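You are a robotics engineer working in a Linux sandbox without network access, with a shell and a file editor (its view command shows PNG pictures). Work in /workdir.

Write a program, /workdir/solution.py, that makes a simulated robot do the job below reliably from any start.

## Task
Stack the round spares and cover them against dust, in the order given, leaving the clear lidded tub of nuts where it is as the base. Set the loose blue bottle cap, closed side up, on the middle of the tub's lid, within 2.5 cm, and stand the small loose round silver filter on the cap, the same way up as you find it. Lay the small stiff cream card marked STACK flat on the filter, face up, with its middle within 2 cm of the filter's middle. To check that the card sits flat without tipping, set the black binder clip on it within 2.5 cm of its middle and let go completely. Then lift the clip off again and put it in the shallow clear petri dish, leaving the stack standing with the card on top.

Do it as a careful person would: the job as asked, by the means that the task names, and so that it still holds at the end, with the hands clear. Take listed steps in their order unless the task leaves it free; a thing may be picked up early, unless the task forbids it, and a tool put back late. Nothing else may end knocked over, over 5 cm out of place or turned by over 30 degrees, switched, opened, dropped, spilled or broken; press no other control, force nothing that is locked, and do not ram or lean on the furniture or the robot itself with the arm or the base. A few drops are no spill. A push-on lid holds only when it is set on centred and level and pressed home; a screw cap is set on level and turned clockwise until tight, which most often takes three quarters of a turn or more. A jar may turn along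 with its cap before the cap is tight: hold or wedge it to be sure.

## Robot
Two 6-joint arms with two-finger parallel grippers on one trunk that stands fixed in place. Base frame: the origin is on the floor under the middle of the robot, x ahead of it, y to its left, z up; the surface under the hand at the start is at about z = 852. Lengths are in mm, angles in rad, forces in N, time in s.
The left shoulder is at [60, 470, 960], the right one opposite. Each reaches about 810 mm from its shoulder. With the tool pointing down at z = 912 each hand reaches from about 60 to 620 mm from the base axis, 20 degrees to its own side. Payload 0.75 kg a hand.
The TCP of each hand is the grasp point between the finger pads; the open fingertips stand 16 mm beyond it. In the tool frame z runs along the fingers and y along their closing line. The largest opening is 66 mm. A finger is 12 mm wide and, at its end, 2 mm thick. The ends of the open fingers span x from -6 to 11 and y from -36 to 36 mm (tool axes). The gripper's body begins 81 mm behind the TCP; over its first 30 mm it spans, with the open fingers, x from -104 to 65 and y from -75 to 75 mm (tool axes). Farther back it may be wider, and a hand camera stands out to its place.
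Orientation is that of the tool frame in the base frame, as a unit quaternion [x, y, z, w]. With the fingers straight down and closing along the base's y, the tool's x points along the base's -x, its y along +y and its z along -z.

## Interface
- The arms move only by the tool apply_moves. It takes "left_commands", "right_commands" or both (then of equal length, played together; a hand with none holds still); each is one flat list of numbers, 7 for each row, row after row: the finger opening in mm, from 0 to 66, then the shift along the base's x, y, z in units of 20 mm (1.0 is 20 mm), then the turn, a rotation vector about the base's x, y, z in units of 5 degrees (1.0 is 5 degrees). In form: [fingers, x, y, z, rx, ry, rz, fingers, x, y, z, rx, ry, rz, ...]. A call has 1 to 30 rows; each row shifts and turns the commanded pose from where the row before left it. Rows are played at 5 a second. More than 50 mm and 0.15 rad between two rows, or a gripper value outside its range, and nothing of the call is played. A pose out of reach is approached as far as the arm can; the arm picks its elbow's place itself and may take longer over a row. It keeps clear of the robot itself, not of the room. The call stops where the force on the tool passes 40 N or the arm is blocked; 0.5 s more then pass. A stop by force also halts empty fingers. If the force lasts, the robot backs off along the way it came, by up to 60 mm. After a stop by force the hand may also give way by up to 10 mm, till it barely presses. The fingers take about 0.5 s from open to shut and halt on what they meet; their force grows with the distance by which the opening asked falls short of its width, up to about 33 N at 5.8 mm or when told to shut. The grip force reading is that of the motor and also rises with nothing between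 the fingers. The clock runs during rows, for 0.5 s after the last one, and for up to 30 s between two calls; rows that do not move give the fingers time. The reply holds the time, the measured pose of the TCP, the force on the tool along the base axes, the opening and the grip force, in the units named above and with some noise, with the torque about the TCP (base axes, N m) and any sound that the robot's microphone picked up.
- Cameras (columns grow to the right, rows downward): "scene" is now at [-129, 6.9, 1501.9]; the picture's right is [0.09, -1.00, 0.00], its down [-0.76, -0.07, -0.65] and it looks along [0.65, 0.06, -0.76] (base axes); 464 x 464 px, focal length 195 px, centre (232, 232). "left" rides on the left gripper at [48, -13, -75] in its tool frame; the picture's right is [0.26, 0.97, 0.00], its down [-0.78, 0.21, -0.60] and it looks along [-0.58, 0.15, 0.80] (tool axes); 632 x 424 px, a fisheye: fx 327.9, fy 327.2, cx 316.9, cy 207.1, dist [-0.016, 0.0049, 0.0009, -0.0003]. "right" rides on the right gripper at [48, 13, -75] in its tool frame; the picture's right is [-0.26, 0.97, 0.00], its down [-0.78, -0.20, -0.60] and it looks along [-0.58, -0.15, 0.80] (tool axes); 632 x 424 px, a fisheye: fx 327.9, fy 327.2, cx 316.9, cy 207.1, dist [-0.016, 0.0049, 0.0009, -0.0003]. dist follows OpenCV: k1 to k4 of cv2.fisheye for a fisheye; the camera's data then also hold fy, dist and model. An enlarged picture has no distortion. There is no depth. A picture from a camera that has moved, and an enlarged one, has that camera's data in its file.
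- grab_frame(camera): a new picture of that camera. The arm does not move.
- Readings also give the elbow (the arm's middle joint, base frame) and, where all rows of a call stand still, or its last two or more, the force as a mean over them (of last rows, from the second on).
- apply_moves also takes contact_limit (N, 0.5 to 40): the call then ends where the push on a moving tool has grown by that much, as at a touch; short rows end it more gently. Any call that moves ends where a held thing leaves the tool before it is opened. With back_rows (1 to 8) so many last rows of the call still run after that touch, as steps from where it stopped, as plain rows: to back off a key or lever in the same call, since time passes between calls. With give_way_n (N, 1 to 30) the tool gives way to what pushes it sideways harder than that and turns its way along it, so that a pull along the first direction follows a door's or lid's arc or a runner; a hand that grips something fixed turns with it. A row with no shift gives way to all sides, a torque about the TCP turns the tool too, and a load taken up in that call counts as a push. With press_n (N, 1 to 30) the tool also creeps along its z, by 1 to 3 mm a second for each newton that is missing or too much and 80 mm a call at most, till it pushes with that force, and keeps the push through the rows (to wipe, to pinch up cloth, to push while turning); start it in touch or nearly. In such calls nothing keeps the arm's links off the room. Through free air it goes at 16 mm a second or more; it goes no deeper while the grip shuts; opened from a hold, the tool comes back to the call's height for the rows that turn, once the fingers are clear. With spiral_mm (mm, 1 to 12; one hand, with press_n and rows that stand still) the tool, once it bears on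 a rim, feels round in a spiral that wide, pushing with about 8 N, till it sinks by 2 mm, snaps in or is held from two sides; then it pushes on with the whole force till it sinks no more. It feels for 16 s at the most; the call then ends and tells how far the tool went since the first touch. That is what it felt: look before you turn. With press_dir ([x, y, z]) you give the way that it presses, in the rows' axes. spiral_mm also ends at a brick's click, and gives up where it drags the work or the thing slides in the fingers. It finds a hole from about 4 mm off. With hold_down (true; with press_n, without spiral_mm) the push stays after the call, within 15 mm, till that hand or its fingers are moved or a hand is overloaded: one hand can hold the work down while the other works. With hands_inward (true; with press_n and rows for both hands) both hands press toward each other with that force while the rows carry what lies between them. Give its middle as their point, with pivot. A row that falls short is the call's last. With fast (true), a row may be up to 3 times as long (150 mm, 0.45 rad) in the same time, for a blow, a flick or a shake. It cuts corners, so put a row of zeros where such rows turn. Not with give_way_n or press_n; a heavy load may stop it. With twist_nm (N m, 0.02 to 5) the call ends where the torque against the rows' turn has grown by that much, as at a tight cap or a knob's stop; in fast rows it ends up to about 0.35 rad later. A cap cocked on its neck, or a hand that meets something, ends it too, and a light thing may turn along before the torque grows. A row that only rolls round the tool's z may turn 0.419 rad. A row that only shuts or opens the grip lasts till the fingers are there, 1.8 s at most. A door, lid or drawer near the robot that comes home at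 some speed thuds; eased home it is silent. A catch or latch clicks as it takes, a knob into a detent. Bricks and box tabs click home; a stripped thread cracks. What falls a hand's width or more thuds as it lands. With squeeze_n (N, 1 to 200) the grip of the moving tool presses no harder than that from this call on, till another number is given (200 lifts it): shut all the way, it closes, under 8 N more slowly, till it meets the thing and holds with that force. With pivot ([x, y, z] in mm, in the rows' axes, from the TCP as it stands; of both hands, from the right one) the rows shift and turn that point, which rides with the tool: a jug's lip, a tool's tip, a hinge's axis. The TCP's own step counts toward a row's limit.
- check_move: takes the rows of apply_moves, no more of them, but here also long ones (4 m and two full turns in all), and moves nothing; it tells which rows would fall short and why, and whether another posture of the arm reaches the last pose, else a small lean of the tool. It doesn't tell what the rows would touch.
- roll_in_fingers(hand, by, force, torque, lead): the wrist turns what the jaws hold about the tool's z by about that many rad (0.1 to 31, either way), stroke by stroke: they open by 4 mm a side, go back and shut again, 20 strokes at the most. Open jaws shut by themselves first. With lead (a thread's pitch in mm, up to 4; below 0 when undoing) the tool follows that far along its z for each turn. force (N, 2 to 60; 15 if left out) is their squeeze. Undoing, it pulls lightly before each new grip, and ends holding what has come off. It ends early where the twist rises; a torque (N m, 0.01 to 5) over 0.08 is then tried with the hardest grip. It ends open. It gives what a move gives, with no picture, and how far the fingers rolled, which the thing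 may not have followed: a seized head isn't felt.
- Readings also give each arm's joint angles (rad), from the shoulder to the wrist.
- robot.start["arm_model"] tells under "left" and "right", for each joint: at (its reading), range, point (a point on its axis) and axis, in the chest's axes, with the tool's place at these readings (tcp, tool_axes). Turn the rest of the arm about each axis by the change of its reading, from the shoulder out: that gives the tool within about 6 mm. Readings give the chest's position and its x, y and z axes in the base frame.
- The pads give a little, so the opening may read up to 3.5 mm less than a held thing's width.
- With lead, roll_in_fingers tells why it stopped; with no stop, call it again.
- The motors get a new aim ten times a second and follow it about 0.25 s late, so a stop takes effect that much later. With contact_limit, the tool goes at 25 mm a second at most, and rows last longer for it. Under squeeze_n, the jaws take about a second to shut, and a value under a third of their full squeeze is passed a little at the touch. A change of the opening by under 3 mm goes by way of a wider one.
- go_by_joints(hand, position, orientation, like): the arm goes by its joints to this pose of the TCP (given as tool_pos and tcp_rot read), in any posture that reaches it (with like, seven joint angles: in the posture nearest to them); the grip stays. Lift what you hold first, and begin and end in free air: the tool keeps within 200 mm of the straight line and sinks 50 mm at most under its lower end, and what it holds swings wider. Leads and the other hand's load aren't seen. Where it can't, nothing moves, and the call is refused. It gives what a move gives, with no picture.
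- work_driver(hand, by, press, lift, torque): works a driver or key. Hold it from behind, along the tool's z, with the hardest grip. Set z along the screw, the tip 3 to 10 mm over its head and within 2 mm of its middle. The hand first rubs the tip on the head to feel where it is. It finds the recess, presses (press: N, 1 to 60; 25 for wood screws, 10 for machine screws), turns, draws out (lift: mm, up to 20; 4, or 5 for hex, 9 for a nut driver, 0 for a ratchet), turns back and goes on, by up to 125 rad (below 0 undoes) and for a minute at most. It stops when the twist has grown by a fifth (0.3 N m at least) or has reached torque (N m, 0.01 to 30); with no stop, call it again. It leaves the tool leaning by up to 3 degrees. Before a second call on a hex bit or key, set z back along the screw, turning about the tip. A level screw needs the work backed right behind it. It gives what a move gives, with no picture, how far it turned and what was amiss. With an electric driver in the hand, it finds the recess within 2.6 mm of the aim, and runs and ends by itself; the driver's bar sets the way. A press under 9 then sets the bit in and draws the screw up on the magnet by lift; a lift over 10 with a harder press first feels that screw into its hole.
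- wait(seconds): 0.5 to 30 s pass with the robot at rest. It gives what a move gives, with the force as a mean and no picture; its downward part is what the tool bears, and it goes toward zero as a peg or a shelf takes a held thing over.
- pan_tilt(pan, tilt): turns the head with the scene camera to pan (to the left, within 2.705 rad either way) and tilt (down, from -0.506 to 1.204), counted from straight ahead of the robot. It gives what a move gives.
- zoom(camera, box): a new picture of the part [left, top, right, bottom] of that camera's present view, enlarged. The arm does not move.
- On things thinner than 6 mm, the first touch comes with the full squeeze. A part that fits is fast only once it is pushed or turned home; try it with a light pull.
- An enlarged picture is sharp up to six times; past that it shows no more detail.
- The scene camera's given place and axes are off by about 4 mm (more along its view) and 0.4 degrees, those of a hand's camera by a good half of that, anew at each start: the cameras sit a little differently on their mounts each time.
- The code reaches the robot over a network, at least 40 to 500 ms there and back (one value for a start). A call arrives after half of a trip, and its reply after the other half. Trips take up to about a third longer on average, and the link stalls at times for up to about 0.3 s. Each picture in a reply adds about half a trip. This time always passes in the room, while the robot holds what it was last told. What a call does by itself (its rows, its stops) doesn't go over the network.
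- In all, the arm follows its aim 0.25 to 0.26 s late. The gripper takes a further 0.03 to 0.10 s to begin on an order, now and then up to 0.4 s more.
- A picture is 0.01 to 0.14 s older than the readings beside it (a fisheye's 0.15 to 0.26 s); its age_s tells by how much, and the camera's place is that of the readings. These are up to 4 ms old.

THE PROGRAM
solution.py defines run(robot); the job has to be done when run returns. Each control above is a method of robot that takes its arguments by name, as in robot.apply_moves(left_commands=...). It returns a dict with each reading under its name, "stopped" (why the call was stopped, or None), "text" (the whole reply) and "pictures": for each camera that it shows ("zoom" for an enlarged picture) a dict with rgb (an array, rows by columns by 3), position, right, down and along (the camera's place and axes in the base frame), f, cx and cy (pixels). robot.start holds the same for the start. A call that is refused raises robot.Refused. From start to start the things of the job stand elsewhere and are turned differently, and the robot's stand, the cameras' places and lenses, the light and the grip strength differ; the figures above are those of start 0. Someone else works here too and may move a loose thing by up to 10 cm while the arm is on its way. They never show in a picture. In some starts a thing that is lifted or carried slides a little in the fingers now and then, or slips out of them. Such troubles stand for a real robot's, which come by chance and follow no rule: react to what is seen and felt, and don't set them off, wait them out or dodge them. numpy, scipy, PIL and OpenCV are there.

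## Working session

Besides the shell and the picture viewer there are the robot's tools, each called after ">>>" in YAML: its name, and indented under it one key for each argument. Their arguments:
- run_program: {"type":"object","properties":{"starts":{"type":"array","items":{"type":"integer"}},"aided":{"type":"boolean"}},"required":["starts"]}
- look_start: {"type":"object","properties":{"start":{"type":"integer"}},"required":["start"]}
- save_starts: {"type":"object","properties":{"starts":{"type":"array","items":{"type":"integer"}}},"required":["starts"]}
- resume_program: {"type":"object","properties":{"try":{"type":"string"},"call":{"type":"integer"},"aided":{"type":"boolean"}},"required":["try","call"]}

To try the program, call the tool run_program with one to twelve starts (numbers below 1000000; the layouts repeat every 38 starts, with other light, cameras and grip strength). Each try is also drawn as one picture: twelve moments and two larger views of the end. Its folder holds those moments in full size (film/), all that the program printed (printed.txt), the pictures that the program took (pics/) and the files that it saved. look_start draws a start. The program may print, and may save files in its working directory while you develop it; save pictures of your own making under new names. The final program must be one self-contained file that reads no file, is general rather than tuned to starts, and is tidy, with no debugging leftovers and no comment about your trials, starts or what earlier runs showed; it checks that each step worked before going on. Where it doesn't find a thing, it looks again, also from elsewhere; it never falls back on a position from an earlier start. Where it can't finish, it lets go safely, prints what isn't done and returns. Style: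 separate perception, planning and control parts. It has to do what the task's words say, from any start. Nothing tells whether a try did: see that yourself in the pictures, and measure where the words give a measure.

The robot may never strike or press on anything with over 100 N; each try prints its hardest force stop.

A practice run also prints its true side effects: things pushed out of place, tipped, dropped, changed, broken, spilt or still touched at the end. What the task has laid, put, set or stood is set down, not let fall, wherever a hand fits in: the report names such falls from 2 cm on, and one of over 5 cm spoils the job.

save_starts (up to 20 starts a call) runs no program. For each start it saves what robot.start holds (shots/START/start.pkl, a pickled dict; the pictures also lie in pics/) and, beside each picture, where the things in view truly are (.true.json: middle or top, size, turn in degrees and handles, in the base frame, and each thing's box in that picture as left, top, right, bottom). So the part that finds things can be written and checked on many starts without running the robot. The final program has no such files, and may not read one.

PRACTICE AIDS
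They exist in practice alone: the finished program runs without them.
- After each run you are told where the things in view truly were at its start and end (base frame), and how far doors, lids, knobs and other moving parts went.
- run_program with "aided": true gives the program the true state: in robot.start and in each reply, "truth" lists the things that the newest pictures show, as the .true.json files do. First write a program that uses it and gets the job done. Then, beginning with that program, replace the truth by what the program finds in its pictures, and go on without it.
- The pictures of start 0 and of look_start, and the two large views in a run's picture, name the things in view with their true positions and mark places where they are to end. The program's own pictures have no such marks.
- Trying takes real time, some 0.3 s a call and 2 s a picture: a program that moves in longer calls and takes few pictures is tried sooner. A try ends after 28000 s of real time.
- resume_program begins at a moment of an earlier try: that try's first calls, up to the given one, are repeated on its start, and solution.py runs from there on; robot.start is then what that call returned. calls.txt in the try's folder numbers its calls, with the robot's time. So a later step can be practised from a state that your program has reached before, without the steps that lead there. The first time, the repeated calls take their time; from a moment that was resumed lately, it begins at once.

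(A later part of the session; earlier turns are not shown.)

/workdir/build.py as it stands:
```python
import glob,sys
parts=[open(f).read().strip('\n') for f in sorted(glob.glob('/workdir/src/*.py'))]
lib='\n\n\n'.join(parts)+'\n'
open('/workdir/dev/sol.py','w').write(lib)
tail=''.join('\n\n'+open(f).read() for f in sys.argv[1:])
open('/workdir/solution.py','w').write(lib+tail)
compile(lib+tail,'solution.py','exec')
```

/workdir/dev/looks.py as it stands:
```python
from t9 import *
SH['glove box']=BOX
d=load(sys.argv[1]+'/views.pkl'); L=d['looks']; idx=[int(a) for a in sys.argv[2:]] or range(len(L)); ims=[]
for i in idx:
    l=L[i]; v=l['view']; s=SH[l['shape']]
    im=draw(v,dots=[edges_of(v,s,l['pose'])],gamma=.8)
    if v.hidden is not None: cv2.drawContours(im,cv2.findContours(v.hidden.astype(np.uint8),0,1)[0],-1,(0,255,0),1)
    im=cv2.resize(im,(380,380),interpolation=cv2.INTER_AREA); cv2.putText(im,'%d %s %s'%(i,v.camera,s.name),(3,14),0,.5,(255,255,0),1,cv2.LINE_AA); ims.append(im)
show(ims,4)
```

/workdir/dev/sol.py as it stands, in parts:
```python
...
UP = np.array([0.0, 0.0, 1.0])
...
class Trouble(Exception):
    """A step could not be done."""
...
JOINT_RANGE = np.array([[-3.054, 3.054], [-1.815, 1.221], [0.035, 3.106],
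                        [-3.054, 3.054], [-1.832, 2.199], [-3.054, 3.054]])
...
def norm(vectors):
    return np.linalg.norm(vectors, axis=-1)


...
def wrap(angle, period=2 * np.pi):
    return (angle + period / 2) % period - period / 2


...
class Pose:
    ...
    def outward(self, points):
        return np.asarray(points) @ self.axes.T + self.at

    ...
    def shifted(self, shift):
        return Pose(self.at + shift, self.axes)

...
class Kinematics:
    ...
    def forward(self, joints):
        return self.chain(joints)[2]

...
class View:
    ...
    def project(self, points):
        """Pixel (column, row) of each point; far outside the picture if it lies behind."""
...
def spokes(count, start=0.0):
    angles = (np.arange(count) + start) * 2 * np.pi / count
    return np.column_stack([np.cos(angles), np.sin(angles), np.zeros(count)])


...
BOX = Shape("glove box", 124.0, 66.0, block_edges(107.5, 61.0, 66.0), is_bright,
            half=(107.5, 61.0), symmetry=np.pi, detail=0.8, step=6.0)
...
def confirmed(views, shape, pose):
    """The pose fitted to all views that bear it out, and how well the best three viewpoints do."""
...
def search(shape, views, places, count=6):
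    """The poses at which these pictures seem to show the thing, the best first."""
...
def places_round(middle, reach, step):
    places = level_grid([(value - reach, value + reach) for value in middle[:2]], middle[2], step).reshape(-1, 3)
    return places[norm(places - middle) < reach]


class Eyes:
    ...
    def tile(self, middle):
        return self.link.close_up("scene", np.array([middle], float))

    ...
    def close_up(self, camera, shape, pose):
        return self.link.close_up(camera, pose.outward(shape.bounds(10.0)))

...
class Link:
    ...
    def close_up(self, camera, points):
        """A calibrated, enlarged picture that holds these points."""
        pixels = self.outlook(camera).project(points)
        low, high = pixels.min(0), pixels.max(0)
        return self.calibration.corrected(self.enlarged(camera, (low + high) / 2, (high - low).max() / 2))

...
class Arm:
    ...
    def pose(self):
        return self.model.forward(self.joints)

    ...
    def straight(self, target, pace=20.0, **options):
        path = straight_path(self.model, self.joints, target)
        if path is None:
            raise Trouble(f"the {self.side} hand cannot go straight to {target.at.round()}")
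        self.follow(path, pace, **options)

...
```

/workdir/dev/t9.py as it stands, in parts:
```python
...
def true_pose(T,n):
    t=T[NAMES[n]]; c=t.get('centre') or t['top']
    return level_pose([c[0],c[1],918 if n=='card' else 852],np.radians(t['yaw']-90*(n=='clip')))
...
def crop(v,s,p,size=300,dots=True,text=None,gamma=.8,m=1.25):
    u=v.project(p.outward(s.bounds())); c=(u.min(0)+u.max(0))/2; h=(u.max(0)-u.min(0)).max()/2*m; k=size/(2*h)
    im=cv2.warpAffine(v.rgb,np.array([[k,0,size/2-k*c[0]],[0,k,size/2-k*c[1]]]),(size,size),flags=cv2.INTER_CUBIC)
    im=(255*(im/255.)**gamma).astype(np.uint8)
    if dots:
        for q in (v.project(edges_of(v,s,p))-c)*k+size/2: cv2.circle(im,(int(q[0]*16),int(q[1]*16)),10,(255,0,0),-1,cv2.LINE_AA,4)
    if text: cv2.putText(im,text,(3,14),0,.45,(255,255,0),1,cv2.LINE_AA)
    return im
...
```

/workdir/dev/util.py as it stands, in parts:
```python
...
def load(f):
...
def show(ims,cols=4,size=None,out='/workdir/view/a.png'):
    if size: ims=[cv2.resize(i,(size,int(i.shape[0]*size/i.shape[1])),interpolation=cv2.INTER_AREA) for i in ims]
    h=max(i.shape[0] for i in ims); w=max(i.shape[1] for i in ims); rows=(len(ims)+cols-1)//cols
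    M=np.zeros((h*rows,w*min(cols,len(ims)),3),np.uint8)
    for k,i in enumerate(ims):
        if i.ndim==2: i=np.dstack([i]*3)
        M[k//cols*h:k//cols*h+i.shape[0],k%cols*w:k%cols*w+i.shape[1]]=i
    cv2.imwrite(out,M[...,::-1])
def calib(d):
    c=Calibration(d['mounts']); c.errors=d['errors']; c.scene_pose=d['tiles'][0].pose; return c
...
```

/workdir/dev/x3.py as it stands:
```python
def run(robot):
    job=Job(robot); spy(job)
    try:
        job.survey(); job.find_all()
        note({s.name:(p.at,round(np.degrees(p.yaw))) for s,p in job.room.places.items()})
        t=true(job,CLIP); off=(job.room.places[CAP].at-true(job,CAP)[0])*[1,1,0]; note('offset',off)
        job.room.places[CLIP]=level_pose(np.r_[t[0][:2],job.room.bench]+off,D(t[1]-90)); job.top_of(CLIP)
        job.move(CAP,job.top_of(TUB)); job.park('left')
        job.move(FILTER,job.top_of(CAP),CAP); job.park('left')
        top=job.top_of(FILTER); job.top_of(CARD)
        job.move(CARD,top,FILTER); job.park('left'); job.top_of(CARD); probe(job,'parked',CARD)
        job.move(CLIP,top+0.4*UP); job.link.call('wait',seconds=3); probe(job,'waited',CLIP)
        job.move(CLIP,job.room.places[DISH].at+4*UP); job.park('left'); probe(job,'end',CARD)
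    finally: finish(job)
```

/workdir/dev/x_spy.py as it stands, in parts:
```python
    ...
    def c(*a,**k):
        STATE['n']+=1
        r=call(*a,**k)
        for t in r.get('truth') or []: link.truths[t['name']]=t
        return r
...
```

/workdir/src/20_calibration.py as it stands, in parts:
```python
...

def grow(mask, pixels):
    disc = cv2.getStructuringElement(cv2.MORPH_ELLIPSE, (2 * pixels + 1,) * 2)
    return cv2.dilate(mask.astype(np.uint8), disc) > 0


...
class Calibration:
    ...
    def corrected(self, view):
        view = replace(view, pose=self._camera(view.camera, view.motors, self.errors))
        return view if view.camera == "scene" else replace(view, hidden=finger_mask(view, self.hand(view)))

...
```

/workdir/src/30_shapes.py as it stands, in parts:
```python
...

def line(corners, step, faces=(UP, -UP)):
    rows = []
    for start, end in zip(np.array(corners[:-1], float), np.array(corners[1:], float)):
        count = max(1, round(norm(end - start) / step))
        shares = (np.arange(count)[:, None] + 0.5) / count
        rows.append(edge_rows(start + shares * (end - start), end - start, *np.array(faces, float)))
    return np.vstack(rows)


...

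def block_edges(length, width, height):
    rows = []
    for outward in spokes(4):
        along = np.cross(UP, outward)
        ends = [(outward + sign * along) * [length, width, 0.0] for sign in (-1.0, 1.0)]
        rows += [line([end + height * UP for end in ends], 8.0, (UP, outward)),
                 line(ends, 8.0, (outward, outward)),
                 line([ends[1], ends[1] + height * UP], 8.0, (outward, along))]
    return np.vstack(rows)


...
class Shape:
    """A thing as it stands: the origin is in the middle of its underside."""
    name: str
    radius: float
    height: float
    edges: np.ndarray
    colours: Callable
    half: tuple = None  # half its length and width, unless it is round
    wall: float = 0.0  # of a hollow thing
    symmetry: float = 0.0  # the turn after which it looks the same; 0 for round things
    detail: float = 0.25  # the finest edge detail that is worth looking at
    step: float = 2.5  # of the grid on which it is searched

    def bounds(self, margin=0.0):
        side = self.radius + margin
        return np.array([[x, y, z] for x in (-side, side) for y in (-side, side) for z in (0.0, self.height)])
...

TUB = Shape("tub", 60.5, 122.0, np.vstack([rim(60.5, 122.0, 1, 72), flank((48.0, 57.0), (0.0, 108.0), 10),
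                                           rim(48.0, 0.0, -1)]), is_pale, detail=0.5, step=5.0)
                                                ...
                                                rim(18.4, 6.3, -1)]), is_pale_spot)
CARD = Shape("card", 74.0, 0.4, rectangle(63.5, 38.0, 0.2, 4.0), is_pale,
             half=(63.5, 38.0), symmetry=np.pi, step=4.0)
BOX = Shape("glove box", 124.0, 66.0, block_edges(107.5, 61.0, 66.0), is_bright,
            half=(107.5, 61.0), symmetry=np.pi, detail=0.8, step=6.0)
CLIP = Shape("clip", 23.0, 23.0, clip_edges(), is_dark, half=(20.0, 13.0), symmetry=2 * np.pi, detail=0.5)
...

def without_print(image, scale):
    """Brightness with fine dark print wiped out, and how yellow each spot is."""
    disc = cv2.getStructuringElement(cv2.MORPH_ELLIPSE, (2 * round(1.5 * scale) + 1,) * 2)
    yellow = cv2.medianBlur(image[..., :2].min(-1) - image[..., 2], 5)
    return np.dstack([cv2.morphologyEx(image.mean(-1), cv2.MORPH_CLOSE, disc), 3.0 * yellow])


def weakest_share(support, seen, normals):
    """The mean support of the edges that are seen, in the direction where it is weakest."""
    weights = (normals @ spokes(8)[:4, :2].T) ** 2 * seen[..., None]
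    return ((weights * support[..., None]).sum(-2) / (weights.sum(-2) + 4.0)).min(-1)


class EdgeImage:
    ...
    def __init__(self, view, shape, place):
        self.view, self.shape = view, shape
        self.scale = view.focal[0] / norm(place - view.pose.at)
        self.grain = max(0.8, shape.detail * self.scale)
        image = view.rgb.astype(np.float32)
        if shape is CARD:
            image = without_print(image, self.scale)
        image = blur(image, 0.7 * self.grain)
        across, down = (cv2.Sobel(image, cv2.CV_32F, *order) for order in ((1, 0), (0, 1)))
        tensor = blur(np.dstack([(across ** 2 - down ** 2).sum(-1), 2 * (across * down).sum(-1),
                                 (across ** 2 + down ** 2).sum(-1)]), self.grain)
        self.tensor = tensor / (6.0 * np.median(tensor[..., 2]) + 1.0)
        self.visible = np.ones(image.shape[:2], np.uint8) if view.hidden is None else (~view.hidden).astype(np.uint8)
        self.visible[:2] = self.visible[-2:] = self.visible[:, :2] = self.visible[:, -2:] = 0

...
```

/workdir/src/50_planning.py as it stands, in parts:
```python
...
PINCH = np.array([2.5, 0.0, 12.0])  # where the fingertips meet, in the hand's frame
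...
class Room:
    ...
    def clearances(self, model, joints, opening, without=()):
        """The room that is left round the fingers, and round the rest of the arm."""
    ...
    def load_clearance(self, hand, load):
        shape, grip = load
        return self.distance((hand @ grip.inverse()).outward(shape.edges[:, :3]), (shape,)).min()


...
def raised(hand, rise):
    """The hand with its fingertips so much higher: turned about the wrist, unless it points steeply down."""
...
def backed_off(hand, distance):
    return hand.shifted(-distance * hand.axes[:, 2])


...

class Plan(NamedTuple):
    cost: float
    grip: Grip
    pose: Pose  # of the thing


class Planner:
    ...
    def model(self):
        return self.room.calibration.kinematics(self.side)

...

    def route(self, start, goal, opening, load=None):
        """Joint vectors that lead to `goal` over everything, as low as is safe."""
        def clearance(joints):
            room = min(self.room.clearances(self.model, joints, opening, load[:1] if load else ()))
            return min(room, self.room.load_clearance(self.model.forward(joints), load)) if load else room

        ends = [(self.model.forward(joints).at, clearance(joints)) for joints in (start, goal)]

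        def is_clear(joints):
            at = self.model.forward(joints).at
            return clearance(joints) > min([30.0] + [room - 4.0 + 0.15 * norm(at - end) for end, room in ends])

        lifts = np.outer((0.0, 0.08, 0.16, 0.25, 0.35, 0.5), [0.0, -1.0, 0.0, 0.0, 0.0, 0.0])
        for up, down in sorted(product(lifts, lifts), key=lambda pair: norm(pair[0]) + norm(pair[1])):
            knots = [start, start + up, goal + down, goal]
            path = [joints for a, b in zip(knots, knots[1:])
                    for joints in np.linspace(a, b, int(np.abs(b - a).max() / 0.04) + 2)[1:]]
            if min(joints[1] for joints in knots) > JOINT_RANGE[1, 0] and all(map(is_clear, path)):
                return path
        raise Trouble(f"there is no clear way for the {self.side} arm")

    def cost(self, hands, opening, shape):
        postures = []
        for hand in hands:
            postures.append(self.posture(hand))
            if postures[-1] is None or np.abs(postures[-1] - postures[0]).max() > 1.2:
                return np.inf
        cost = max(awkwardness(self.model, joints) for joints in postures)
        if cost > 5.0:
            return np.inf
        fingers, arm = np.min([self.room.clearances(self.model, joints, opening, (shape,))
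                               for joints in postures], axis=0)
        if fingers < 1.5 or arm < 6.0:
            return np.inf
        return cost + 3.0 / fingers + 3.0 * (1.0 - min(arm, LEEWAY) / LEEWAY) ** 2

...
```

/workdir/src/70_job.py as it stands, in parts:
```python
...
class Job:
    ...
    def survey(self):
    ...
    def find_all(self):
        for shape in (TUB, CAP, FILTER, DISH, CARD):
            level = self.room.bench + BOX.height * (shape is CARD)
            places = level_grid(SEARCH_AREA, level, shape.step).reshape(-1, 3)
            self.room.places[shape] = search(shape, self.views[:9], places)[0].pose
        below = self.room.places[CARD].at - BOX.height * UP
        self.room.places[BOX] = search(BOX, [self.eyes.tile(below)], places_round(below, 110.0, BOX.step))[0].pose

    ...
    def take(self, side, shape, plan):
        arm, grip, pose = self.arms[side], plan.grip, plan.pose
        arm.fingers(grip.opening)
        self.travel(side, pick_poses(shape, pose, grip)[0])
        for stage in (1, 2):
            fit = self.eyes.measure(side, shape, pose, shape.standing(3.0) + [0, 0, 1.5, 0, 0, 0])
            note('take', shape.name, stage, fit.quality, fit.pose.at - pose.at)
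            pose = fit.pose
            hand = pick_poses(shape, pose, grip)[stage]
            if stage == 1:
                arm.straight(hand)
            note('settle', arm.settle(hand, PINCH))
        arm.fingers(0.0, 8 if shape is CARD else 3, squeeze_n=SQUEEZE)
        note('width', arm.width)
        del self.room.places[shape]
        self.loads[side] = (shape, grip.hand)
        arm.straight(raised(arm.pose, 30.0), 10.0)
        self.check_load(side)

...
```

View /workdir/view/a.png

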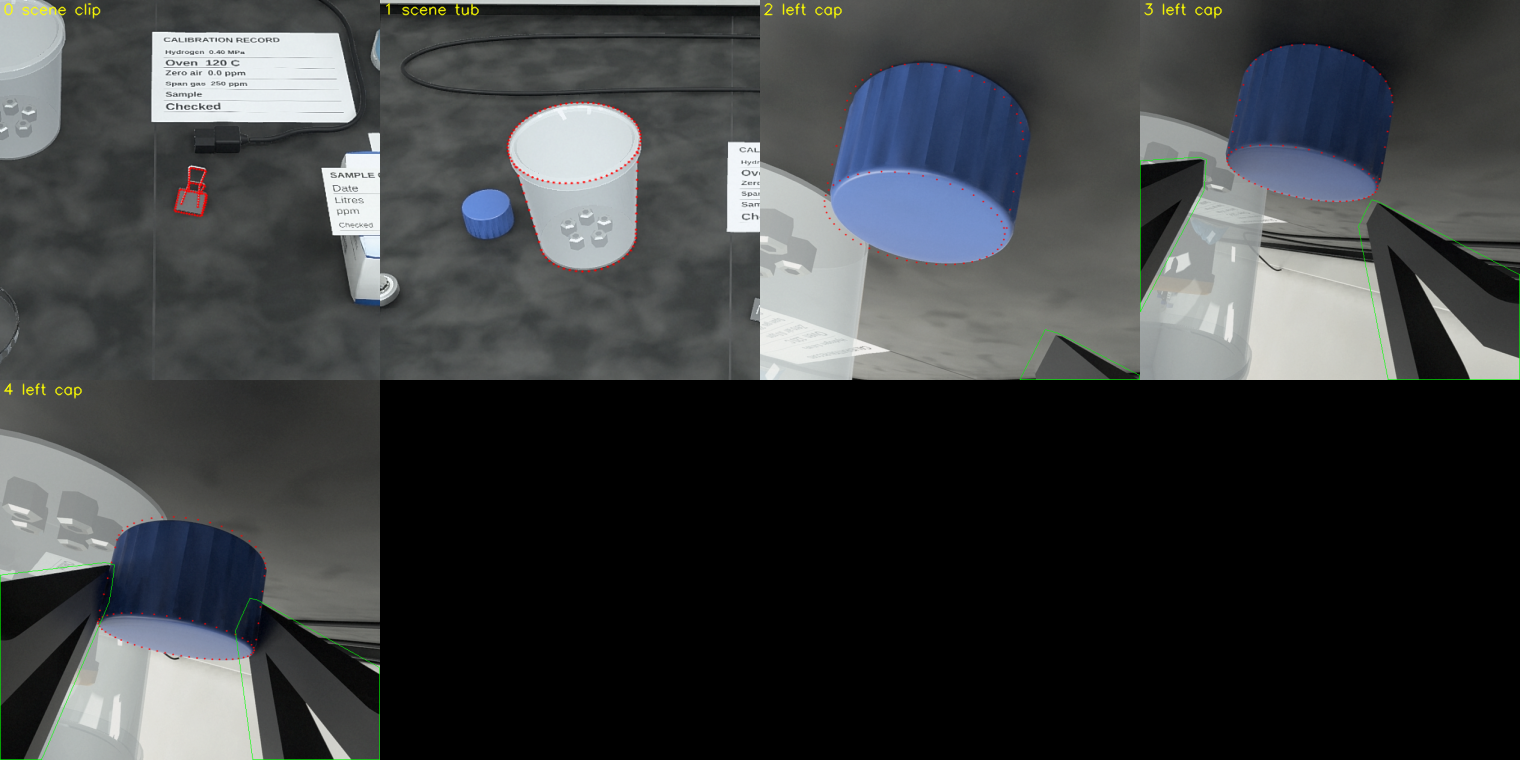

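```bash
cd /workdir && python3 - <<'E'
p='src/50_planning.py'; s=open(p).read()
old=s[s.index('    def route(self'):s.index('    def cost(self')]
s=s.replace(old,'''    def route(self, start, goal, opening, load=None):
        """Joint vectors that lead to `goal` over everything, as low as is safe."""
        def clearance(joints):
            room = min(self.room.clearances(self.model, joints, opening, load[:1] if load else ()))
            return min(room, self.room.load_clearance(self.model.forward(joints), load)) if load else room

        def leg(first, last):
            return list(np.linspace(first, last, int(np.abs(last - first).max() / 0.04) + 2)[1:])

        def is_clear(path, widening):
            for joints in path:
                at = self.model.forward(joints).at
                needed = min([30.0] + [room - 3.0 + widening * norm(at - end) for end, room in ends])
                if joints[1] < JOINT_RANGE[1, 0] + 0.1 or clearance(joints) < needed:
                    return False
            return True

        ends = [(self.model.forward(joints).at, clearance(joints)) for joints in (start, goal)]
        for widening in (0.15, 0.06, 0.0):
            ups, downs = ([lift for lift in LIFTS if is_clear(leg(end, end + lift), widening)] for end in (start, goal))
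            for up, down in sorted(product(ups, downs), key=lambda pair: norm(pair[0]) + norm(pair[1])):
                if is_clear(leg(start + up, goal + down), widening):
                    return leg(start, start + up) + leg(start + up, goal + down) + leg(goal + down, goal)
        raise Trouble(f"there is no clear way for the {self.side} arm")

''')
s=s.replace('''class Plan(NamedTuple):''','''LIFTS = np.array([[0.0, -lift, lift * fold, 0.0, 0.0, 0.0]
                  for lift in (0.0, 0.1, 0.2, 0.3, 0.45, 0.6) for fold in (0.0, 0.6)][1:])


class Plan(NamedTuple):''')
open(p,'w').write(s)
p='src/70_job.py'; s=open(p).read()
s=s.replace('''        arm.straight(raised(arm.pose, 30.0), 10.0)
''','''        arm.straight(raised(arm.pose, 8.0), 6.0)
        arm.straight(backed_off(arm.pose, 20.0).shifted(20.0 * UP), 10.0)
''')
open(p,'w').write(s)
E
cd dev; cat > t17.py <<'E'
from t9 import *
ims=[]
for run in sorted(glob.glob('../runs/009_start*')):
    d=load(run+'/survey.pkl'); cal=calib(d); c=true_pose(d['truth'],'card'); tp=c.shifted(np.array([0,-65,-66.]))
    V=[cal.corrected(v) for v in d['tiles']]; t0=time.time()
    F=search(BOX,V,places_round(c.at-66*UP,110,BOX.step)); T=confirmed(V,BOX,tp)
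    print(run[-7:],'%.1fs'%(time.time()-t0),'true %.2f'%T.quality,(T.pose.at-tp.at)[:2],[('%.2f'%f.quality,(f.pose.at-tp.at)[:2].round().tolist(),round(np.degrees(wrap(f.pose.yaw-tp.yaw,np.pi)))) for f in F[:3]])
    v=min(V,key=lambda v:norm(v.project(tp.at+33*UP)-v.size/2)); ims.append(crop(v,BOX,T.pose,380,m=.8))
show(ims[:4],4)
E
python3 ../build.py; python3 t17.py
```

```text
_start1 1.0s true 0.40 [ 1.49 -0.7 ] [('0.49', [24.0, -2.0], 1), ('0.40', [2.0, -1.0], 1), ('0.16', [16.0, 39.0], 23)]
start10 0.8s true 0.30 [0.83 0.03] [('0.20', [40.0, 2.0], 5), ('0.19', [94.0, 91.0], -63), ('0.16', [34.0, -27.0], -27)]
_start2 0.9s true 0.35 [0.62 0.75] [('0.44', [22.0, 1.0], 0), ('0.37', [-2.0, 4.0], 1), ('0.20', [18.0, -14.0], -23)]
start21 0.9s true 0.36 [ 2.19 -0.02] [('0.47', [3.0, -0.0], 0), ('0.35', [24.0, -3.0], 0), ('0.25', [-40.0, 13.0], 0)]
start25 0.8s true 0.37 [2.31 0.02] [('0.26', [30.0, 1.0], 4), ('0.25', [-41.0, 14.0], 0), ('0.25', [1.0, 0.0], 0)]
start27 0.9s true 0.41 [1.67 0.67] [('0.27', [0.0, 3.0], 3), ('0.27', [-41.0, 15.0], 0), ('0.19', [18.0, 4.0], 2)]
start35 0.6s true 0.30 [-1.22 -0.16] [('0.35', [30.0, -1.0], -1), ('0.33', [9.0, -1.0], -3), ('0.16', [93.0, 111.0], 18)]
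_start4 1.0s true 0.22 [-0.54 -1.75] [('0.44', [5.0, -7.0], 0), ('0.24', [34.0, -5.0], 5), ('0.18', [-51.0, -3.0], -5)]
start53 0.9s true 0.12 [-1.84 -0.4 ] [('0.40', [26.0, 7.0], 1), ('0.30', [-2.0, 7.0], 1), ('0.26', [-39.0, 20.0], 0)]
_start6 0.8s true 0.17 [-0.48 -0.73] [('0.53', [-7.0, -5.0], 0), ('0.24', [-65.0, 63.0], -90), ('0.21', [-89.0, 63.0], -90)]
_start7 0.8s true 0.59 [-1.34 -0.34] [('0.43', [-0.0, -4.0], 0), ('0.31', [18.0, -3.0], 0), ('0.21', [-52.0, 1.0], -4)]
_start9 0.9s true 0.46 [-1.33  0.33] [('0.44', [-9.0, 1.0], 0), ('0.28', [-55.0, 13.0], -1), ('0.21', [23.0, 1.0], 4)]
```

View /workdir/view/a.png

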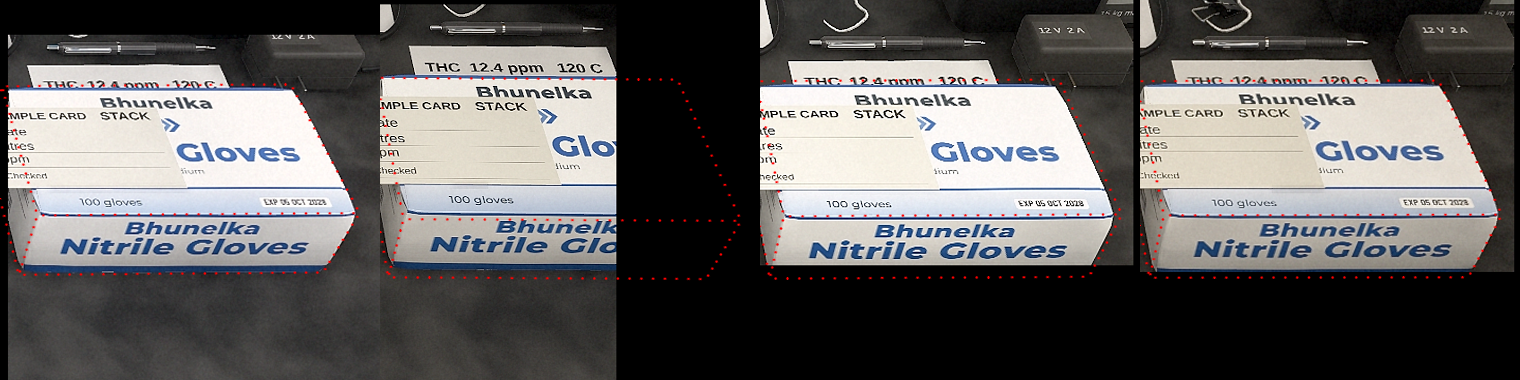

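```bash
cd /workdir && python3 - <<'E'
p='src/30_shapes.py'; s=open(p).read()
s=s.replace('''def line(corners, step, faces=(UP, -UP)):''','''def line(corners, step, faces=(UP, -UP), outline_only=False):''')
s=s.replace('''end - start, *np.array(faces, float)))''','''end - start, *np.array(faces, float), outline_only))''')
s=s.replace('def block_edges(','def block_outline(').replace('block_edges(','block_outline(')
s=s.replace('''        rows += [line([end + height * UP for end in ends], 8.0, (UP, outward)),
                 line(ends, 8.0, (outward, outward)),
                 line([ends[1], ends[1] + height * UP], 8.0, (outward, along))]''','''        rows += [line([end + height * UP for end in ends], 8.0, (UP, outward), True),
                 line(ends, 8.0, (-UP, outward), True),
                 line([ends[1], ends[1] + height * UP], 8.0, (outward, along), True)]''')
old=s[s.index('def without_print'):s.index('def weakest_share')]
s=s.replace(old,'')
s=s.replace('''TUB = Shape(''','''# Tones: what is kept of a picture (with `scale` pixels to the mm) when its edges are taken.
def without_print(image, scale):
    """Brightness with fine dark print wiped out, and how yellow each spot is."""
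    yellow = cv2.medianBlur(image[..., :2].min(-1) - image[..., 2], 5)
    return np.dstack([cv2.morphologyEx(image.mean(-1), cv2.MORPH_CLOSE, disc(1.5 * scale)), 3.0 * yellow])


def silhouette(image, scale):
    """All that is much brighter than the bench, in one even shade."""
    shade = np.minimum(image.max(-1), 2.2 * np.percentile(image.max(-1), 25))
    return np.dstack([cv2.morphologyEx(shade, cv2.MORPH_CLOSE, disc(2.5 * scale))] * 2)


TUB = Shape(''')
s=s.replace('''    half: tuple = None''','''    tone: Callable = None
    half: tuple = None''')
s=s.replace('''4.0), is_pale,
''','''4.0), is_pale, without_print,
''').replace('''66.0), is_bright,
''','''66.0), is_bright, silhouette,
''')
s=s.replace('''        if shape is CARD:
            image = without_print(image, self.scale)
''','''        if shape.tone:
            image = shape.tone(image, self.scale)
''')
open(p,'w').write(s)
p='src/20_calibration.py'; s=open(p).read()
s=s.replace('''def grow(mask, pixels):
    disc = cv2.getStructuringElement(cv2.MORPH_ELLIPSE, (2 * pixels + 1,) * 2)
    return cv2.dilate(mask.astype(np.uint8), disc) > 0''','''def disc(radius):
    return cv2.getStructuringElement(cv2.MORPH_ELLIPSE, (2 * round(radius) + 1,) * 2)


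def grow(mask, pixels):
    return cv2.dilate(mask.astype(np.uint8), disc(pixels)) > 0''')
open(p,'w').write(s)
E
python3 build.py; cd dev; python3 t17.py
```

```text
_start1 1.8s true 0.21 [ 2.71 -2.67] [('0.47', [3.0, -1.0], 0), ('0.32', [-22.0, 43.0], -89), ('0.29', [-55.0, 43.0], -90)]
start10 1.3s true 0.14 [ 1.11 -0.08] [('0.28', [48.0, 2.0], 4), ('0.18', [-14.0, 45.0], -86), ('0.15', [20.0, -27.0], -36)]
_start2 1.9s true 0.35 [1.1  0.61] [('0.35', [1.0, 1.0], 0), ('0.26', [21.0, 1.0], 0), ('0.24', [36.0, 5.0], 5)]
start21 1.9s true 0.16 [-0.65 -0.59] [('0.48', [3.0, -1.0], 0), ('0.32', [24.0, 4.0], 0), ('0.23', [39.0, 1.0], 5)]
start25 1.4s true 0.17 [ 3.05 -0.33] [('0.24', [38.0, 1.0], 5), ('0.19', [-6.0, 44.0], -86), ('0.15', [-39.0, 44.0], -86)]
start27 1.8s true 0.37 [2.27 0.36] [('0.24', [39.0, 2.0], 4), ('0.19', [5.0, 1.0], 4), ('0.18', [-4.0, 4.0], 2)]
start35 1.0s true 0.11 [-0.89 -0.54] [('0.49', [6.0, -1.0], 0), ('0.18', [66.0, 67.0], 36), ('0.15', [65.0, 46.0], 26)]
_start4 1.9s true 0.04 [-2.42 -0.75] [('0.45', [6.0, -6.0], 0), ('0.25', [37.0, -6.0], 2), ('0.11', [-8.0, -2.0], 11)]
start53 1.8s true 0.06 [-1.33 -1.19] [('0.37', [5.0, 4.0], 0), ('0.25', [-20.0, -40.0], -90), ('0.22', [40.0, 9.0], 6)]
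_start6 1.7s true 0.10 [-0.99  0.57] [('0.62', [-7.0, -4.0], 0), ('0.27', [26.0, -5.0], 1), ('0.15', [-55.0, 40.0], -89)]
_start7 1.6s true 0.66 [ 0.21 -1.22] [('0.57', [0.0, -1.0], 0), ('0.24', [37.0, -3.0], 4), ('0.09', [-53.0, -3.0], 36)]
_start9 1.8s true 0.36 [-0.88 -0.15] [('0.39', [-7.0, -3.0], 0), ('0.19', [23.0, 2.0], 5), ('0.13', [11.0, -5.0], -6)]
```

```bash
cd /workdir && python3 - <<'E'
p='src/70_job.py'; s=open(p).read()
s=s.replace("search(BOX, [self.eyes.tile(below)],","search(BOX, [self.link.close_up('scene', below + 210.0 * spokes(8) + 33 * UP)],")
open(p,'w').write(s)
E
python3 build.py dev/x_spy.py dev/x3.py
```

```text
(no output)
```

>>> run_program:
  starts: [0]
  aided: true

```text
start 0: the program ran to its end; ended at 504 s after 283 calls; force stops 0; side effects: none; picture: runs/011_start0/film.png
truly, at the start (base frame, mm): cap middle [600.0, 250.0, 865.0], turned -90.0 degrees; tub lid middle [581.0, 148.0, 973.0], turned 81.0 degrees; spare filter middle [495.0, 333.0, 863.0], turned -175.0 degrees; sample card middle [420.0, -205.0, 918.0], turned -90.0 degrees; binder clip middle [483.0, -32.0, 858.0], turned 76.0 degrees; weighing dish top [333.0, 158.0, 856.0], turned -134.0 degrees; petri dish middle [333.0, 158.0, 859.0], turned -134.0 degrees; box of nitrile gloves middle [420.0, -270.0, 885.0], turned -90.0 degrees; clip jaw middle [483.0, -31.0, 864.0], turned to -0.0 degrees (shut 0.0, open 35.0); tub of tube nuts middle [581.0, 148.0, 911.0], turned 81.0 degrees; mains connector middle [554.0, -61.0, 860.0], turned 0.0 degrees; result slip middle [547.0, -290.0, 852.0], its own corners [[522.0, -210.0, 852.0], [522.0, -370.0, 852.0], [572.0, -370.0, 853.0], [572.0, -210.0, 852.0]], 100% lying open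; tool drawer middle [443.0, 220.0, 719.0], slid to 0.0 (shut 0.0, open 360.0); pen middle [587.0, -300.0, 857.0], turned -90.0 degrees
truly, at the end (base frame, mm): cap middle [577.0, 150.0, 987.0], turned -30.0 degrees; tub lid middle [579.0, 150.0, 973.0], turned 80.0 degrees; spare filter middle [575.0, 135.0, 1011.0], turned -173.0 degrees; sample card middle [442.0, -255.0, 918.0], turned -90.0 degrees; binder clip middle [738.0, 159.0, 861.0], turned -2.0 degrees; weighing dish top [330.0, 156.0, 856.0], turned -137.0 degrees; box of nitrile gloves middle [420.0, -270.0, 885.0], turned -90.0 degrees; left toolbox latch middle [582.0, -389.0, 991.0], turned to -0.0 degrees (shut 0.0, open 100.0); right lid latch middle [298.0, 685.0, 978.0], turned to 90.0 degrees (shut 0.0, open 90.0); petri dish middle [330.0, 156.0, 859.0], turned -137.0 degrees
truly, parts that move: clip jaw turns from 0 (shut) to 35 (open) degrees: -0 at the start, -0 to -0 on the way, -0 at the end; tool drawer slides from 0 (shut) to 360 (open) mm: 0 at the start, 0 to 0 on the way, 0 at the end; right lid latch turns from 0 (shut) to 90 (open) degrees: 90 at the start, 90 to 90 on the way, 90 at the end; left toolbox latch turns from 0 (shut) to 100 (open) degrees: -0 at the start, -0 to -0 on the way, -0 at the end; toolbox lid turns from 0 (shut) to 105 (open) degrees: -0 at the start, -0 to -0 on the way, -0 at the end
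```

```bash
cd /workdir; cat runs/011_start0/log.txt
```

```text
[42 t70 v-1] {'tub': (array([578.98, 151.15, 851.77]), 0), 'cap': (array([599.14, 253.55, 851.77]), 0), 'filter': (array([494.39, 336.31, 851.77]), 0), 'dish': (array([333.52, 160.18, 851.77]), 0), 'card': (array([ 422.71, -202.23,  917.77]), 90), 'glove box': (array([ 424.28, -266.54,  851.77]), 91)}
[42 t70 v-1] offset [-0.86  3.55 -0.  ]
[43 t70 v0] scene clip 0.72 [1.79 0.42 0.  ]
[44 t70 v1] scene tub 0.71 [-0.06 -0.07  0.  ]
[47 t90 v2] take cap 1 0.65 [ 1.49  0.66 -0.78]
[49 t93 v2] settle 0.78
[50 t93 v3] take cap 2 0.44 [-0.39 -0.02  0.2 ]
[53 t99 v3] settle 0.69
[54 t102 v3] width 45.50
[57 t106 v4] held cap 0.59 [ 0.16 -0.12  0.84  0.26 -0.46 -0.  ] 45.50
[60 t119 v5] held cap 0.61 [-1.1   0.45 -0.09 -0.63  0.89 -0.  ] 45.50
[68 t132 v5] settle 0.33
[69 t132 v6] held cap 0.61 [ 0.07  0.14  0.23 -0.03 -0.01 -0.  ] 45.50
[74 t140 v6] settle 0.55
[75 t140 v7] held cap 0.61 [ 0.05 -0.36 -0.04 -0.02 -0.06 -0.  ] 45.50
[85 t156 v7] settle 1.46
[86 t156 v8] TRUE down ('cap', ([579.0, 147.0, 987.0], -30.0, 0, [974.0, 1001.0])) ('tub', ([581.0, 147.0, 973.0], 81.0, 0, [971.0, 975.0]))
[89 t163 v9] TRUE released ('cap', ([579.0, 147.0, 987.0], -30.0, 0, [974.0, 1000.0])) ('tub', ([581.0, 147.0, 973.0], 81.0, 0, [971.0, 974.0]))
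[91 t168 v10] scene cap 0.82 [ 1.08 -0.49  0.  ]
[94 t176 v11] take filter 1 0.54 [ 0.76  0.11 -0.64]
[99 t184 v11] settle 0.79
[100 t184 v12] take filter 2 0.50 [ 0.02  0.11 -0.04]
[104 t192 v12] settle 0.24
[105 t194 v12] width 35.40
[108 t200 v13] held filter 0.30 [-3.28  3.14 -0.    3.04  3.56  0.  ] 35.40
[110 t206 v14] held filter 0.26 [-2.5   1.59  0.26  0.59 -0.43  0.  ] 35.40
[111 t206 v15] support cap 0.67 [ 0.33  0.12 -0.46]
[119 t219 v15] settle 0.44
[120 t219 v16] held filter 0.39 [-3.17  1.9   1.28 -1.85  0.02 -0.  ] 35.40
[121 t219 v17] support cap 0.59 [-0.93  1.2   0.42]
[123 t224 v17] settle 0.54
[124 t224 v18] held filter 0.36 [-0.25  0.15 -0.02  0.61  0.03  0.  ] 35.40
[125 t224 v19] support cap 0.45 [-0.23  0.61  0.21]
[135 t240 v19] settle 2.88
[136 t240 v20] TRUE down ('filter', ([587.0, 144.0, 1011.0], -175.0, 1, [1000.0, 1022.0])) ('cap', ([578.0, 150.0, 987.0], -30.0, 0, [974.0, 1000.0]))
[139 t247 v21] TRUE released ('filter', ([579.0, 135.0, 1011.0], -172.0, 0, [1000.0, 1022.0])) ('cap', ([578.0, 150.0, 987.0], -30.0, 0, [974.0, 1000.0]))
[141 t252 v22] scene filter 0.18 [0.67 0.13 0.  ]
[142 t252 v23] scene card 0.73 [-0.07 -0.01  0.  ]
[146 t266 v24] take card 1 0.07 [1.26 1.99 0.42]
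[147 t269 v24] settle 0.72
[148 t269 v25] take card 2 0.07 [ 0.17 -1.6  -0.18]
[154 t279 v25] settle 0.53
[155 t283 v25] width 0.00
[158 t288 v26] held card 0.13 [ 0.46 -0.03  0.55 -1.24 -0.3  -1.1 ] 0.00
[160 t294 v27] held card 0.02 [-0.5  -0.23  0.19  0.01 -1.55 -1.87] 0.00
[161 t294 v28] support filter 0.05 [4.29 0.25 0.1 ]
[168 t306 v28] settle 0.50
[169 t306 v29] held card 0.01 [-0.07  0.22  1.48 -0.58 -0.61 -0.56] 0.00
[170 t306 v30] support filter 0.21 [-2.69 -3.87  1.35]
[175 t315 v30] settle 0.42
[176 t315 v31] held card 0.04 [ 0.04 -0.09 -1.18  0.31 -0.88 -0.59] 0.00
[177 t315 v32] support filter 0.14 [-2.34 -3.7   1.21]
[187 t330 v32] settle 0.57
[188 t330 v33] TRUE down ('card', ([442.0, -255.0, 918.0], -90.0, 0, [918.0, 918.0])) ('filter', ([579.0, 135.0, 1011.0], -172.0, 0, [1000.0, 1022.0]))
[191 t335 v34] TRUE released ('card', ([442.0, -255.0, 918.0], -90.0, 0, [918.0, 918.0])) ('filter', ([579.0, 135.0, 1011.0], -172.0, 0, [1000.0, 1022.0]))
[194 t347 v35] scene card 0.03 [2.56 0.74 0.  ]
[195 t347 v36] TRUE parked ('card', ([442.0, -255.0, 918.0], -90.0, 0, [918.0, 918.0])) ('filter', ([579.0, 135.0, 1011.0], -172.0, 0, [1000.0, 1022.0]))
[198 t355 v37] take clip 1 0.63 [-1.81 -0.13  0.6 ]
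[202 t362 v37] settle 0.27
[203 t362 v38] take clip 2 0.56 [-1.03  0.49 -0.18]
[205 t366 v38] settle 0.56
[206 t369 v38] width 25.30
[209 t373 v39] held clip 0.57 [-1.62  0.06  0.05 -2.05 -1.52 -1.44] 25.30
[211 t379 v40] held clip 0.55 [ 2.49 -0.39  0.54 -0.23 -4.98  0.92] 25.30
[214 t387 v40] settle 0.47
[215 t387 v41] held clip 0.60 [ 0.19  0.29  0.    0.07 -0.37 -0.74] 25.30
[218 t392 v41] settle 0.44
[219 t392 v42] held clip 0.51 [-0.31  0.19  0.88  2.23 -2.94  2.24] 25.30
[229 t408 v42] settle 1.49
[230 t408 v43] TRUE down ('clip', ([586.0, 145.0, 1028.0], 73.0, 6, [1020.0, 1035.0])) ('card', ([442.0, -255.0, 918.0], -90.0, 0, [918.0, 918.0]))
[233 t415 v44] TRUE released ('clip', ([738.0, 159.0, 861.0], -2.0, 155, [846.0, 875.0])) ('card', ([442.0, -255.0, 918.0], -90.0, 0, [918.0, 918.0]))
[235 t419 v45] TRUE waited ('clip', ([738.0, 159.0, 861.0], -2.0, 155, [846.0, 875.0])) ('card', ([442.0, -255.0, 918.0], -90.0, 0, [918.0, 918.0]))
[238 t425 v46] take clip 1 0.03 [-1.53 -0.28 -0.43]
[247 t438 v46] settle 0.66
[248 t438 v47] take clip 2 0.03 [ 2.49 -0.25 -2.22]
[251 t444 v47] settle 0.74
[252 t447 v47] width 0.00
[255 t451 v48] held clip 0.02 [ 0.29  0.15  0.57 -4.31  1.37  1.76] 0.00
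[258 t460 v49] held clip 0.02 [ 0.35 -0.2   1.65  3.31  0.19 -0.67] 0.00
[265 t472 v49] settle 0.57
[266 t472 v50] held clip 0.19 [-0.88 -3.05  0.29  0.3   0.04  1.29] 0.00
[269 t477 v50] settle 0.40
[270 t477 v51] held clip 0.06 [-1.43 -2.91 -0.6  -1.14 -0.41  1.26] 0.00
[277 t488 v51] settle 0.22
[278 t488 v52] TRUE down ('clip', ([738.0, 159.0, 861.0], -2.0, 155, [846.0, 875.0])) ('card', ([442.0, -255.0, 918.0], -90.0, 0, [918.0, 918.0]))
[281 t496 v53] TRUE released ('clip', ([738.0, 159.0, 861.0], -2.0, 155, [846.0, 875.0])) ('card', ([442.0, -255.0, 918.0], -90.0, 0, [918.0, 918.0]))
[283 t503 v54] TRUE end ('card', ([442.0, -255.0, 918.0], -90.0, 0, [918.0, 918.0])) ('filter', ([575.0, 135.0, 1011.0], -173.0, 0, [1000.0, 1022.0]))
```

```bash
cd /workdir && ls runs/011_start0/ && ls runs/011_start0/pics | wc -l && ls -l --time-style=full-iso runs/011_start0/pics | awk '{print $7,$9}' | grep png | sed -n '1,200p' | awk 'NR%6==1' | head -40; ls -l --time-style=full-iso runs/011_start0/ | awk '{print $7,$9}'; sed -n '56,70p' runs/011_start0/calls.txt | cut -c1-200; for d in runs/009*; do ls -l --time-style=full-iso $d/survey.pkl | awk '{print $7}'; done | sort | tr '\n' ' '
```

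```text
calls.txt
film
film.png
log.txt
pics
printed.txt
solution.py
views.pkl
164
00:00:00.000000000 000_left.png
00:00:00.000000000 007_zoom.png
00:00:00.000000000 013_zoom.png
00:00:00.000000000 028_left.png
00:00:00.000000000 045_right.png
00:00:00.000000000 061_zoom.png
00:00:00.000000000 109_zoom.png
00:00:00.000000000 135_zoom.png
00:00:00.000000000 167_zoom.png
00:00:00.000000000 191_zoom.png
00:00:00.000000000 221_zoom.png
00:00:00.000000000 244_zoom.png
00:00:00.000000000 272_zoom.png
00:00:00.000000000 309_zoom.png
 
00:00:00.000000000 calls.txt
12:55:53.641313061 film
00:00:00.000000000 film.png
12:55:10.981311262 log.txt
12:55:10.972474532 pics
12:41:31.879263261 printed.txt
12:41:31.361759461 solution.py
12:55:11.037311264 views.pkl
56 106.2 s apply_moves
57 106.5 s zoom
58 112.9 s apply_moves
59 118.7 s apply_moves
60 118.9 s zoom
61 121.7 s apply_moves
62 123.7 s apply_moves
63 125.5 s apply_moves
64 126.9 s apply_moves
65 128.3 s apply_moves
66 129.7 s apply_moves
67 131.1 s apply_moves
68 132.5 s apply_moves
69 132.8 s zoom
70 134.8 s apply_moves
11:58:30.189167822 11:58:39.501168215 11:58:44.705168434 11:58:45.029168448 11:59:17.605169822 11:59:28.121170265 11:59:31.777353975 11:59:37.969170681 11:59:57.793171517 11:59:59.721171598 12:00:14.829172235 12:00:14.945172240 
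```

```bash
cd /workdir/dev; python3 looks.py ../runs/011_start0 11 12 13 16 19 20 21 22 23 24 25 26
```

```text
(no output)
```

View /workdir/view/a.png

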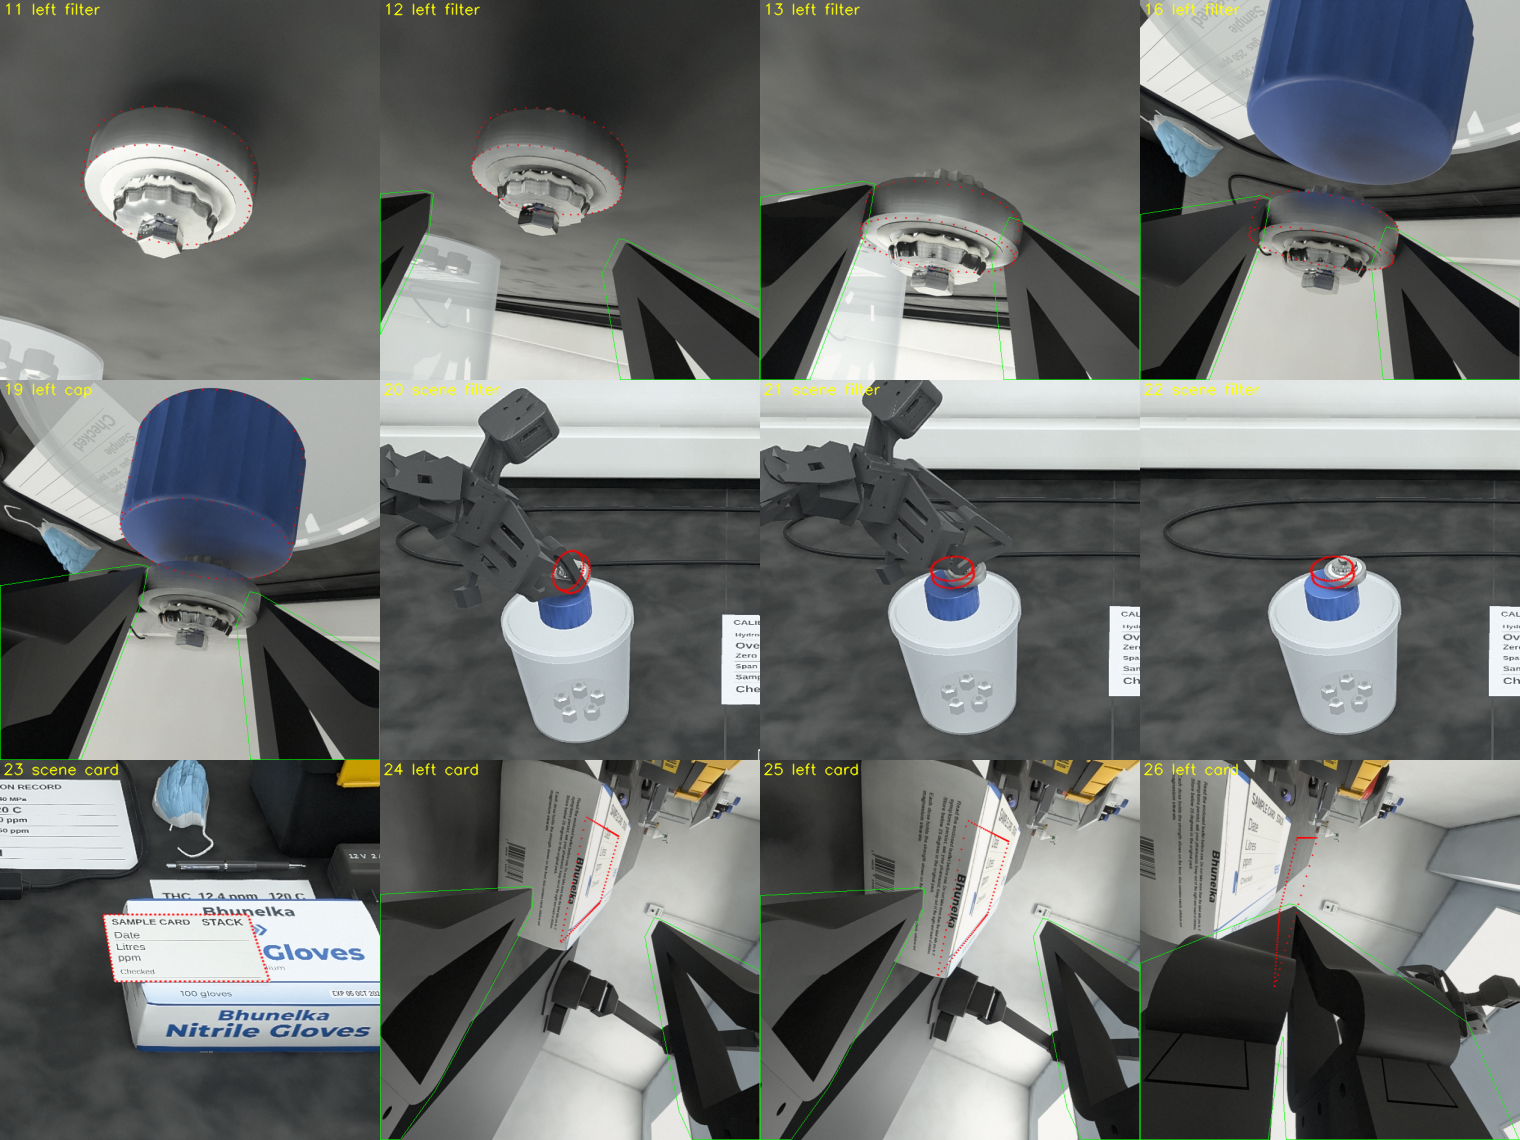

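```bash
cd /workdir/dev; python3 looks.py ../runs/011_start0 37 38 39 40 41 42 43 44; python3 - <<'E'
from t9 import *
L=load('../runs/011_start0/views.pkl')['looks']
for i,l in enumerate(L):
    t=l['truth']; print(i,l['n'],l['shape'],l['view'].camera,t['sample card']['centre'],t['spare filter']['centre'],t['spare filter'].get('tilt'),t['binder clip']['centre'],t['binder clip'].get('tilt'),t['petri dish']['centre'],l['hand']['left'].outward(PINCH)) if i in(11,12,13,14,16,18,23,24,25,37,38,39,40,41,42,43) else 0
E
```

```text
11 94 filter left [420.0, -205.0, 918.0] [495.0, 333.0, 863.0] 0 [483.0, -32.0, 858.0] 0 [333.0, 158.0, 859.0] [477.67 356.6  914.27]
12 100 filter left [420.0, -205.0, 918.0] [495.0, 333.0, 863.0] 0 [483.0, -32.0, 858.0] 0 [333.0, 158.0, 859.0] [504.59 324.1  876.96]
13 108 filter left [420.0, -205.0, 918.0] [493.0, 337.0, 904.0] 3 [483.0, -32.0, 858.0] 0 [333.0, 158.0, 859.0] [493.1  339.55 903.81]
14 110 filter left [420.0, -205.0, 918.0] [598.0, 125.0, 1047.0] 16 [483.0, -32.0, 858.0] 0 [333.0, 158.0, 859.0] [ 599.44  128.38 1046.87]
16 120 filter left [420.0, -205.0, 918.0] [590.0, 136.0, 1020.0] 9 [483.0, -32.0, 858.0] 0 [333.0, 158.0, 859.0] [ 590.97  139.42 1019.84]
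18 124 filter left [420.0, -205.0, 918.0] [588.0, 139.0, 1012.0] 5 [483.0, -32.0, 858.0] 0 [333.0, 158.0, 859.0] [ 589.43  142.34 1012.37]
23 142 card scene [420.0, -205.0, 918.0] [579.0, 135.0, 1011.0] 0 [483.0, -32.0, 858.0] 0 [333.0, 158.0, 859.0] [ 279.93  381.24 1204.27]
24 146 card left [442.0, -255.0, 918.0] [579.0, 135.0, 1011.0] 0 [483.0, -32.0, 858.0] 0 [333.0, 158.0, 859.0] [ 417.23 -117.88  940.07]
25 148 card left [442.0, -255.0, 918.0] [579.0, 135.0, 1011.0] 0 [483.0, -32.0, 858.0] 0 [333.0, 158.0, 859.0] [ 422.88 -149.35  933.1 ]
37 198 clip left [442.0, -255.0, 918.0] [579.0, 135.0, 1011.0] 0 [483.0, -32.0, 858.0] 0 [333.0, 158.0, 859.0] [454.94 -19.42 912.94]
38 203 clip left [442.0, -255.0, 918.0] [579.0, 135.0, 1011.0] 0 [483.0, -32.0, 858.0] 0 [333.0, 158.0, 859.0] [491.73 -30.63 876.18]
39 209 clip left [442.0, -255.0, 918.0] [579.0, 135.0, 1011.0] 0 [479.0, -30.0, 895.0] 3 [333.0, 158.0, 859.0] [471.99 -24.91 898.59]
40 211 clip left [442.0, -255.0, 918.0] [579.0, 135.0, 1011.0] 0 [621.0, 139.0, 1068.0] 11 [333.0, 158.0, 859.0] [ 612.29  145.06 1070.65]
41 215 clip left [442.0, -255.0, 918.0] [579.0, 135.0, 1011.0] 0 [601.0, 142.0, 1038.0] 2 [333.0, 158.0, 859.0] [ 592.92  147.48 1041.74]
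42 219 clip left [442.0, -255.0, 918.0] [579.0, 135.0, 1011.0] 0 [592.0, 144.0, 1031.0] 5 [333.0, 158.0, 859.0] [ 585.08  148.98 1035.87]
43 230 clip scene [442.0, -255.0, 918.0] [575.0, 134.0, 1011.0] 0 [586.0, 145.0, 1028.0] 6 [333.0, 158.0, 859.0] [ 578.3   150.92 1031.08]
```

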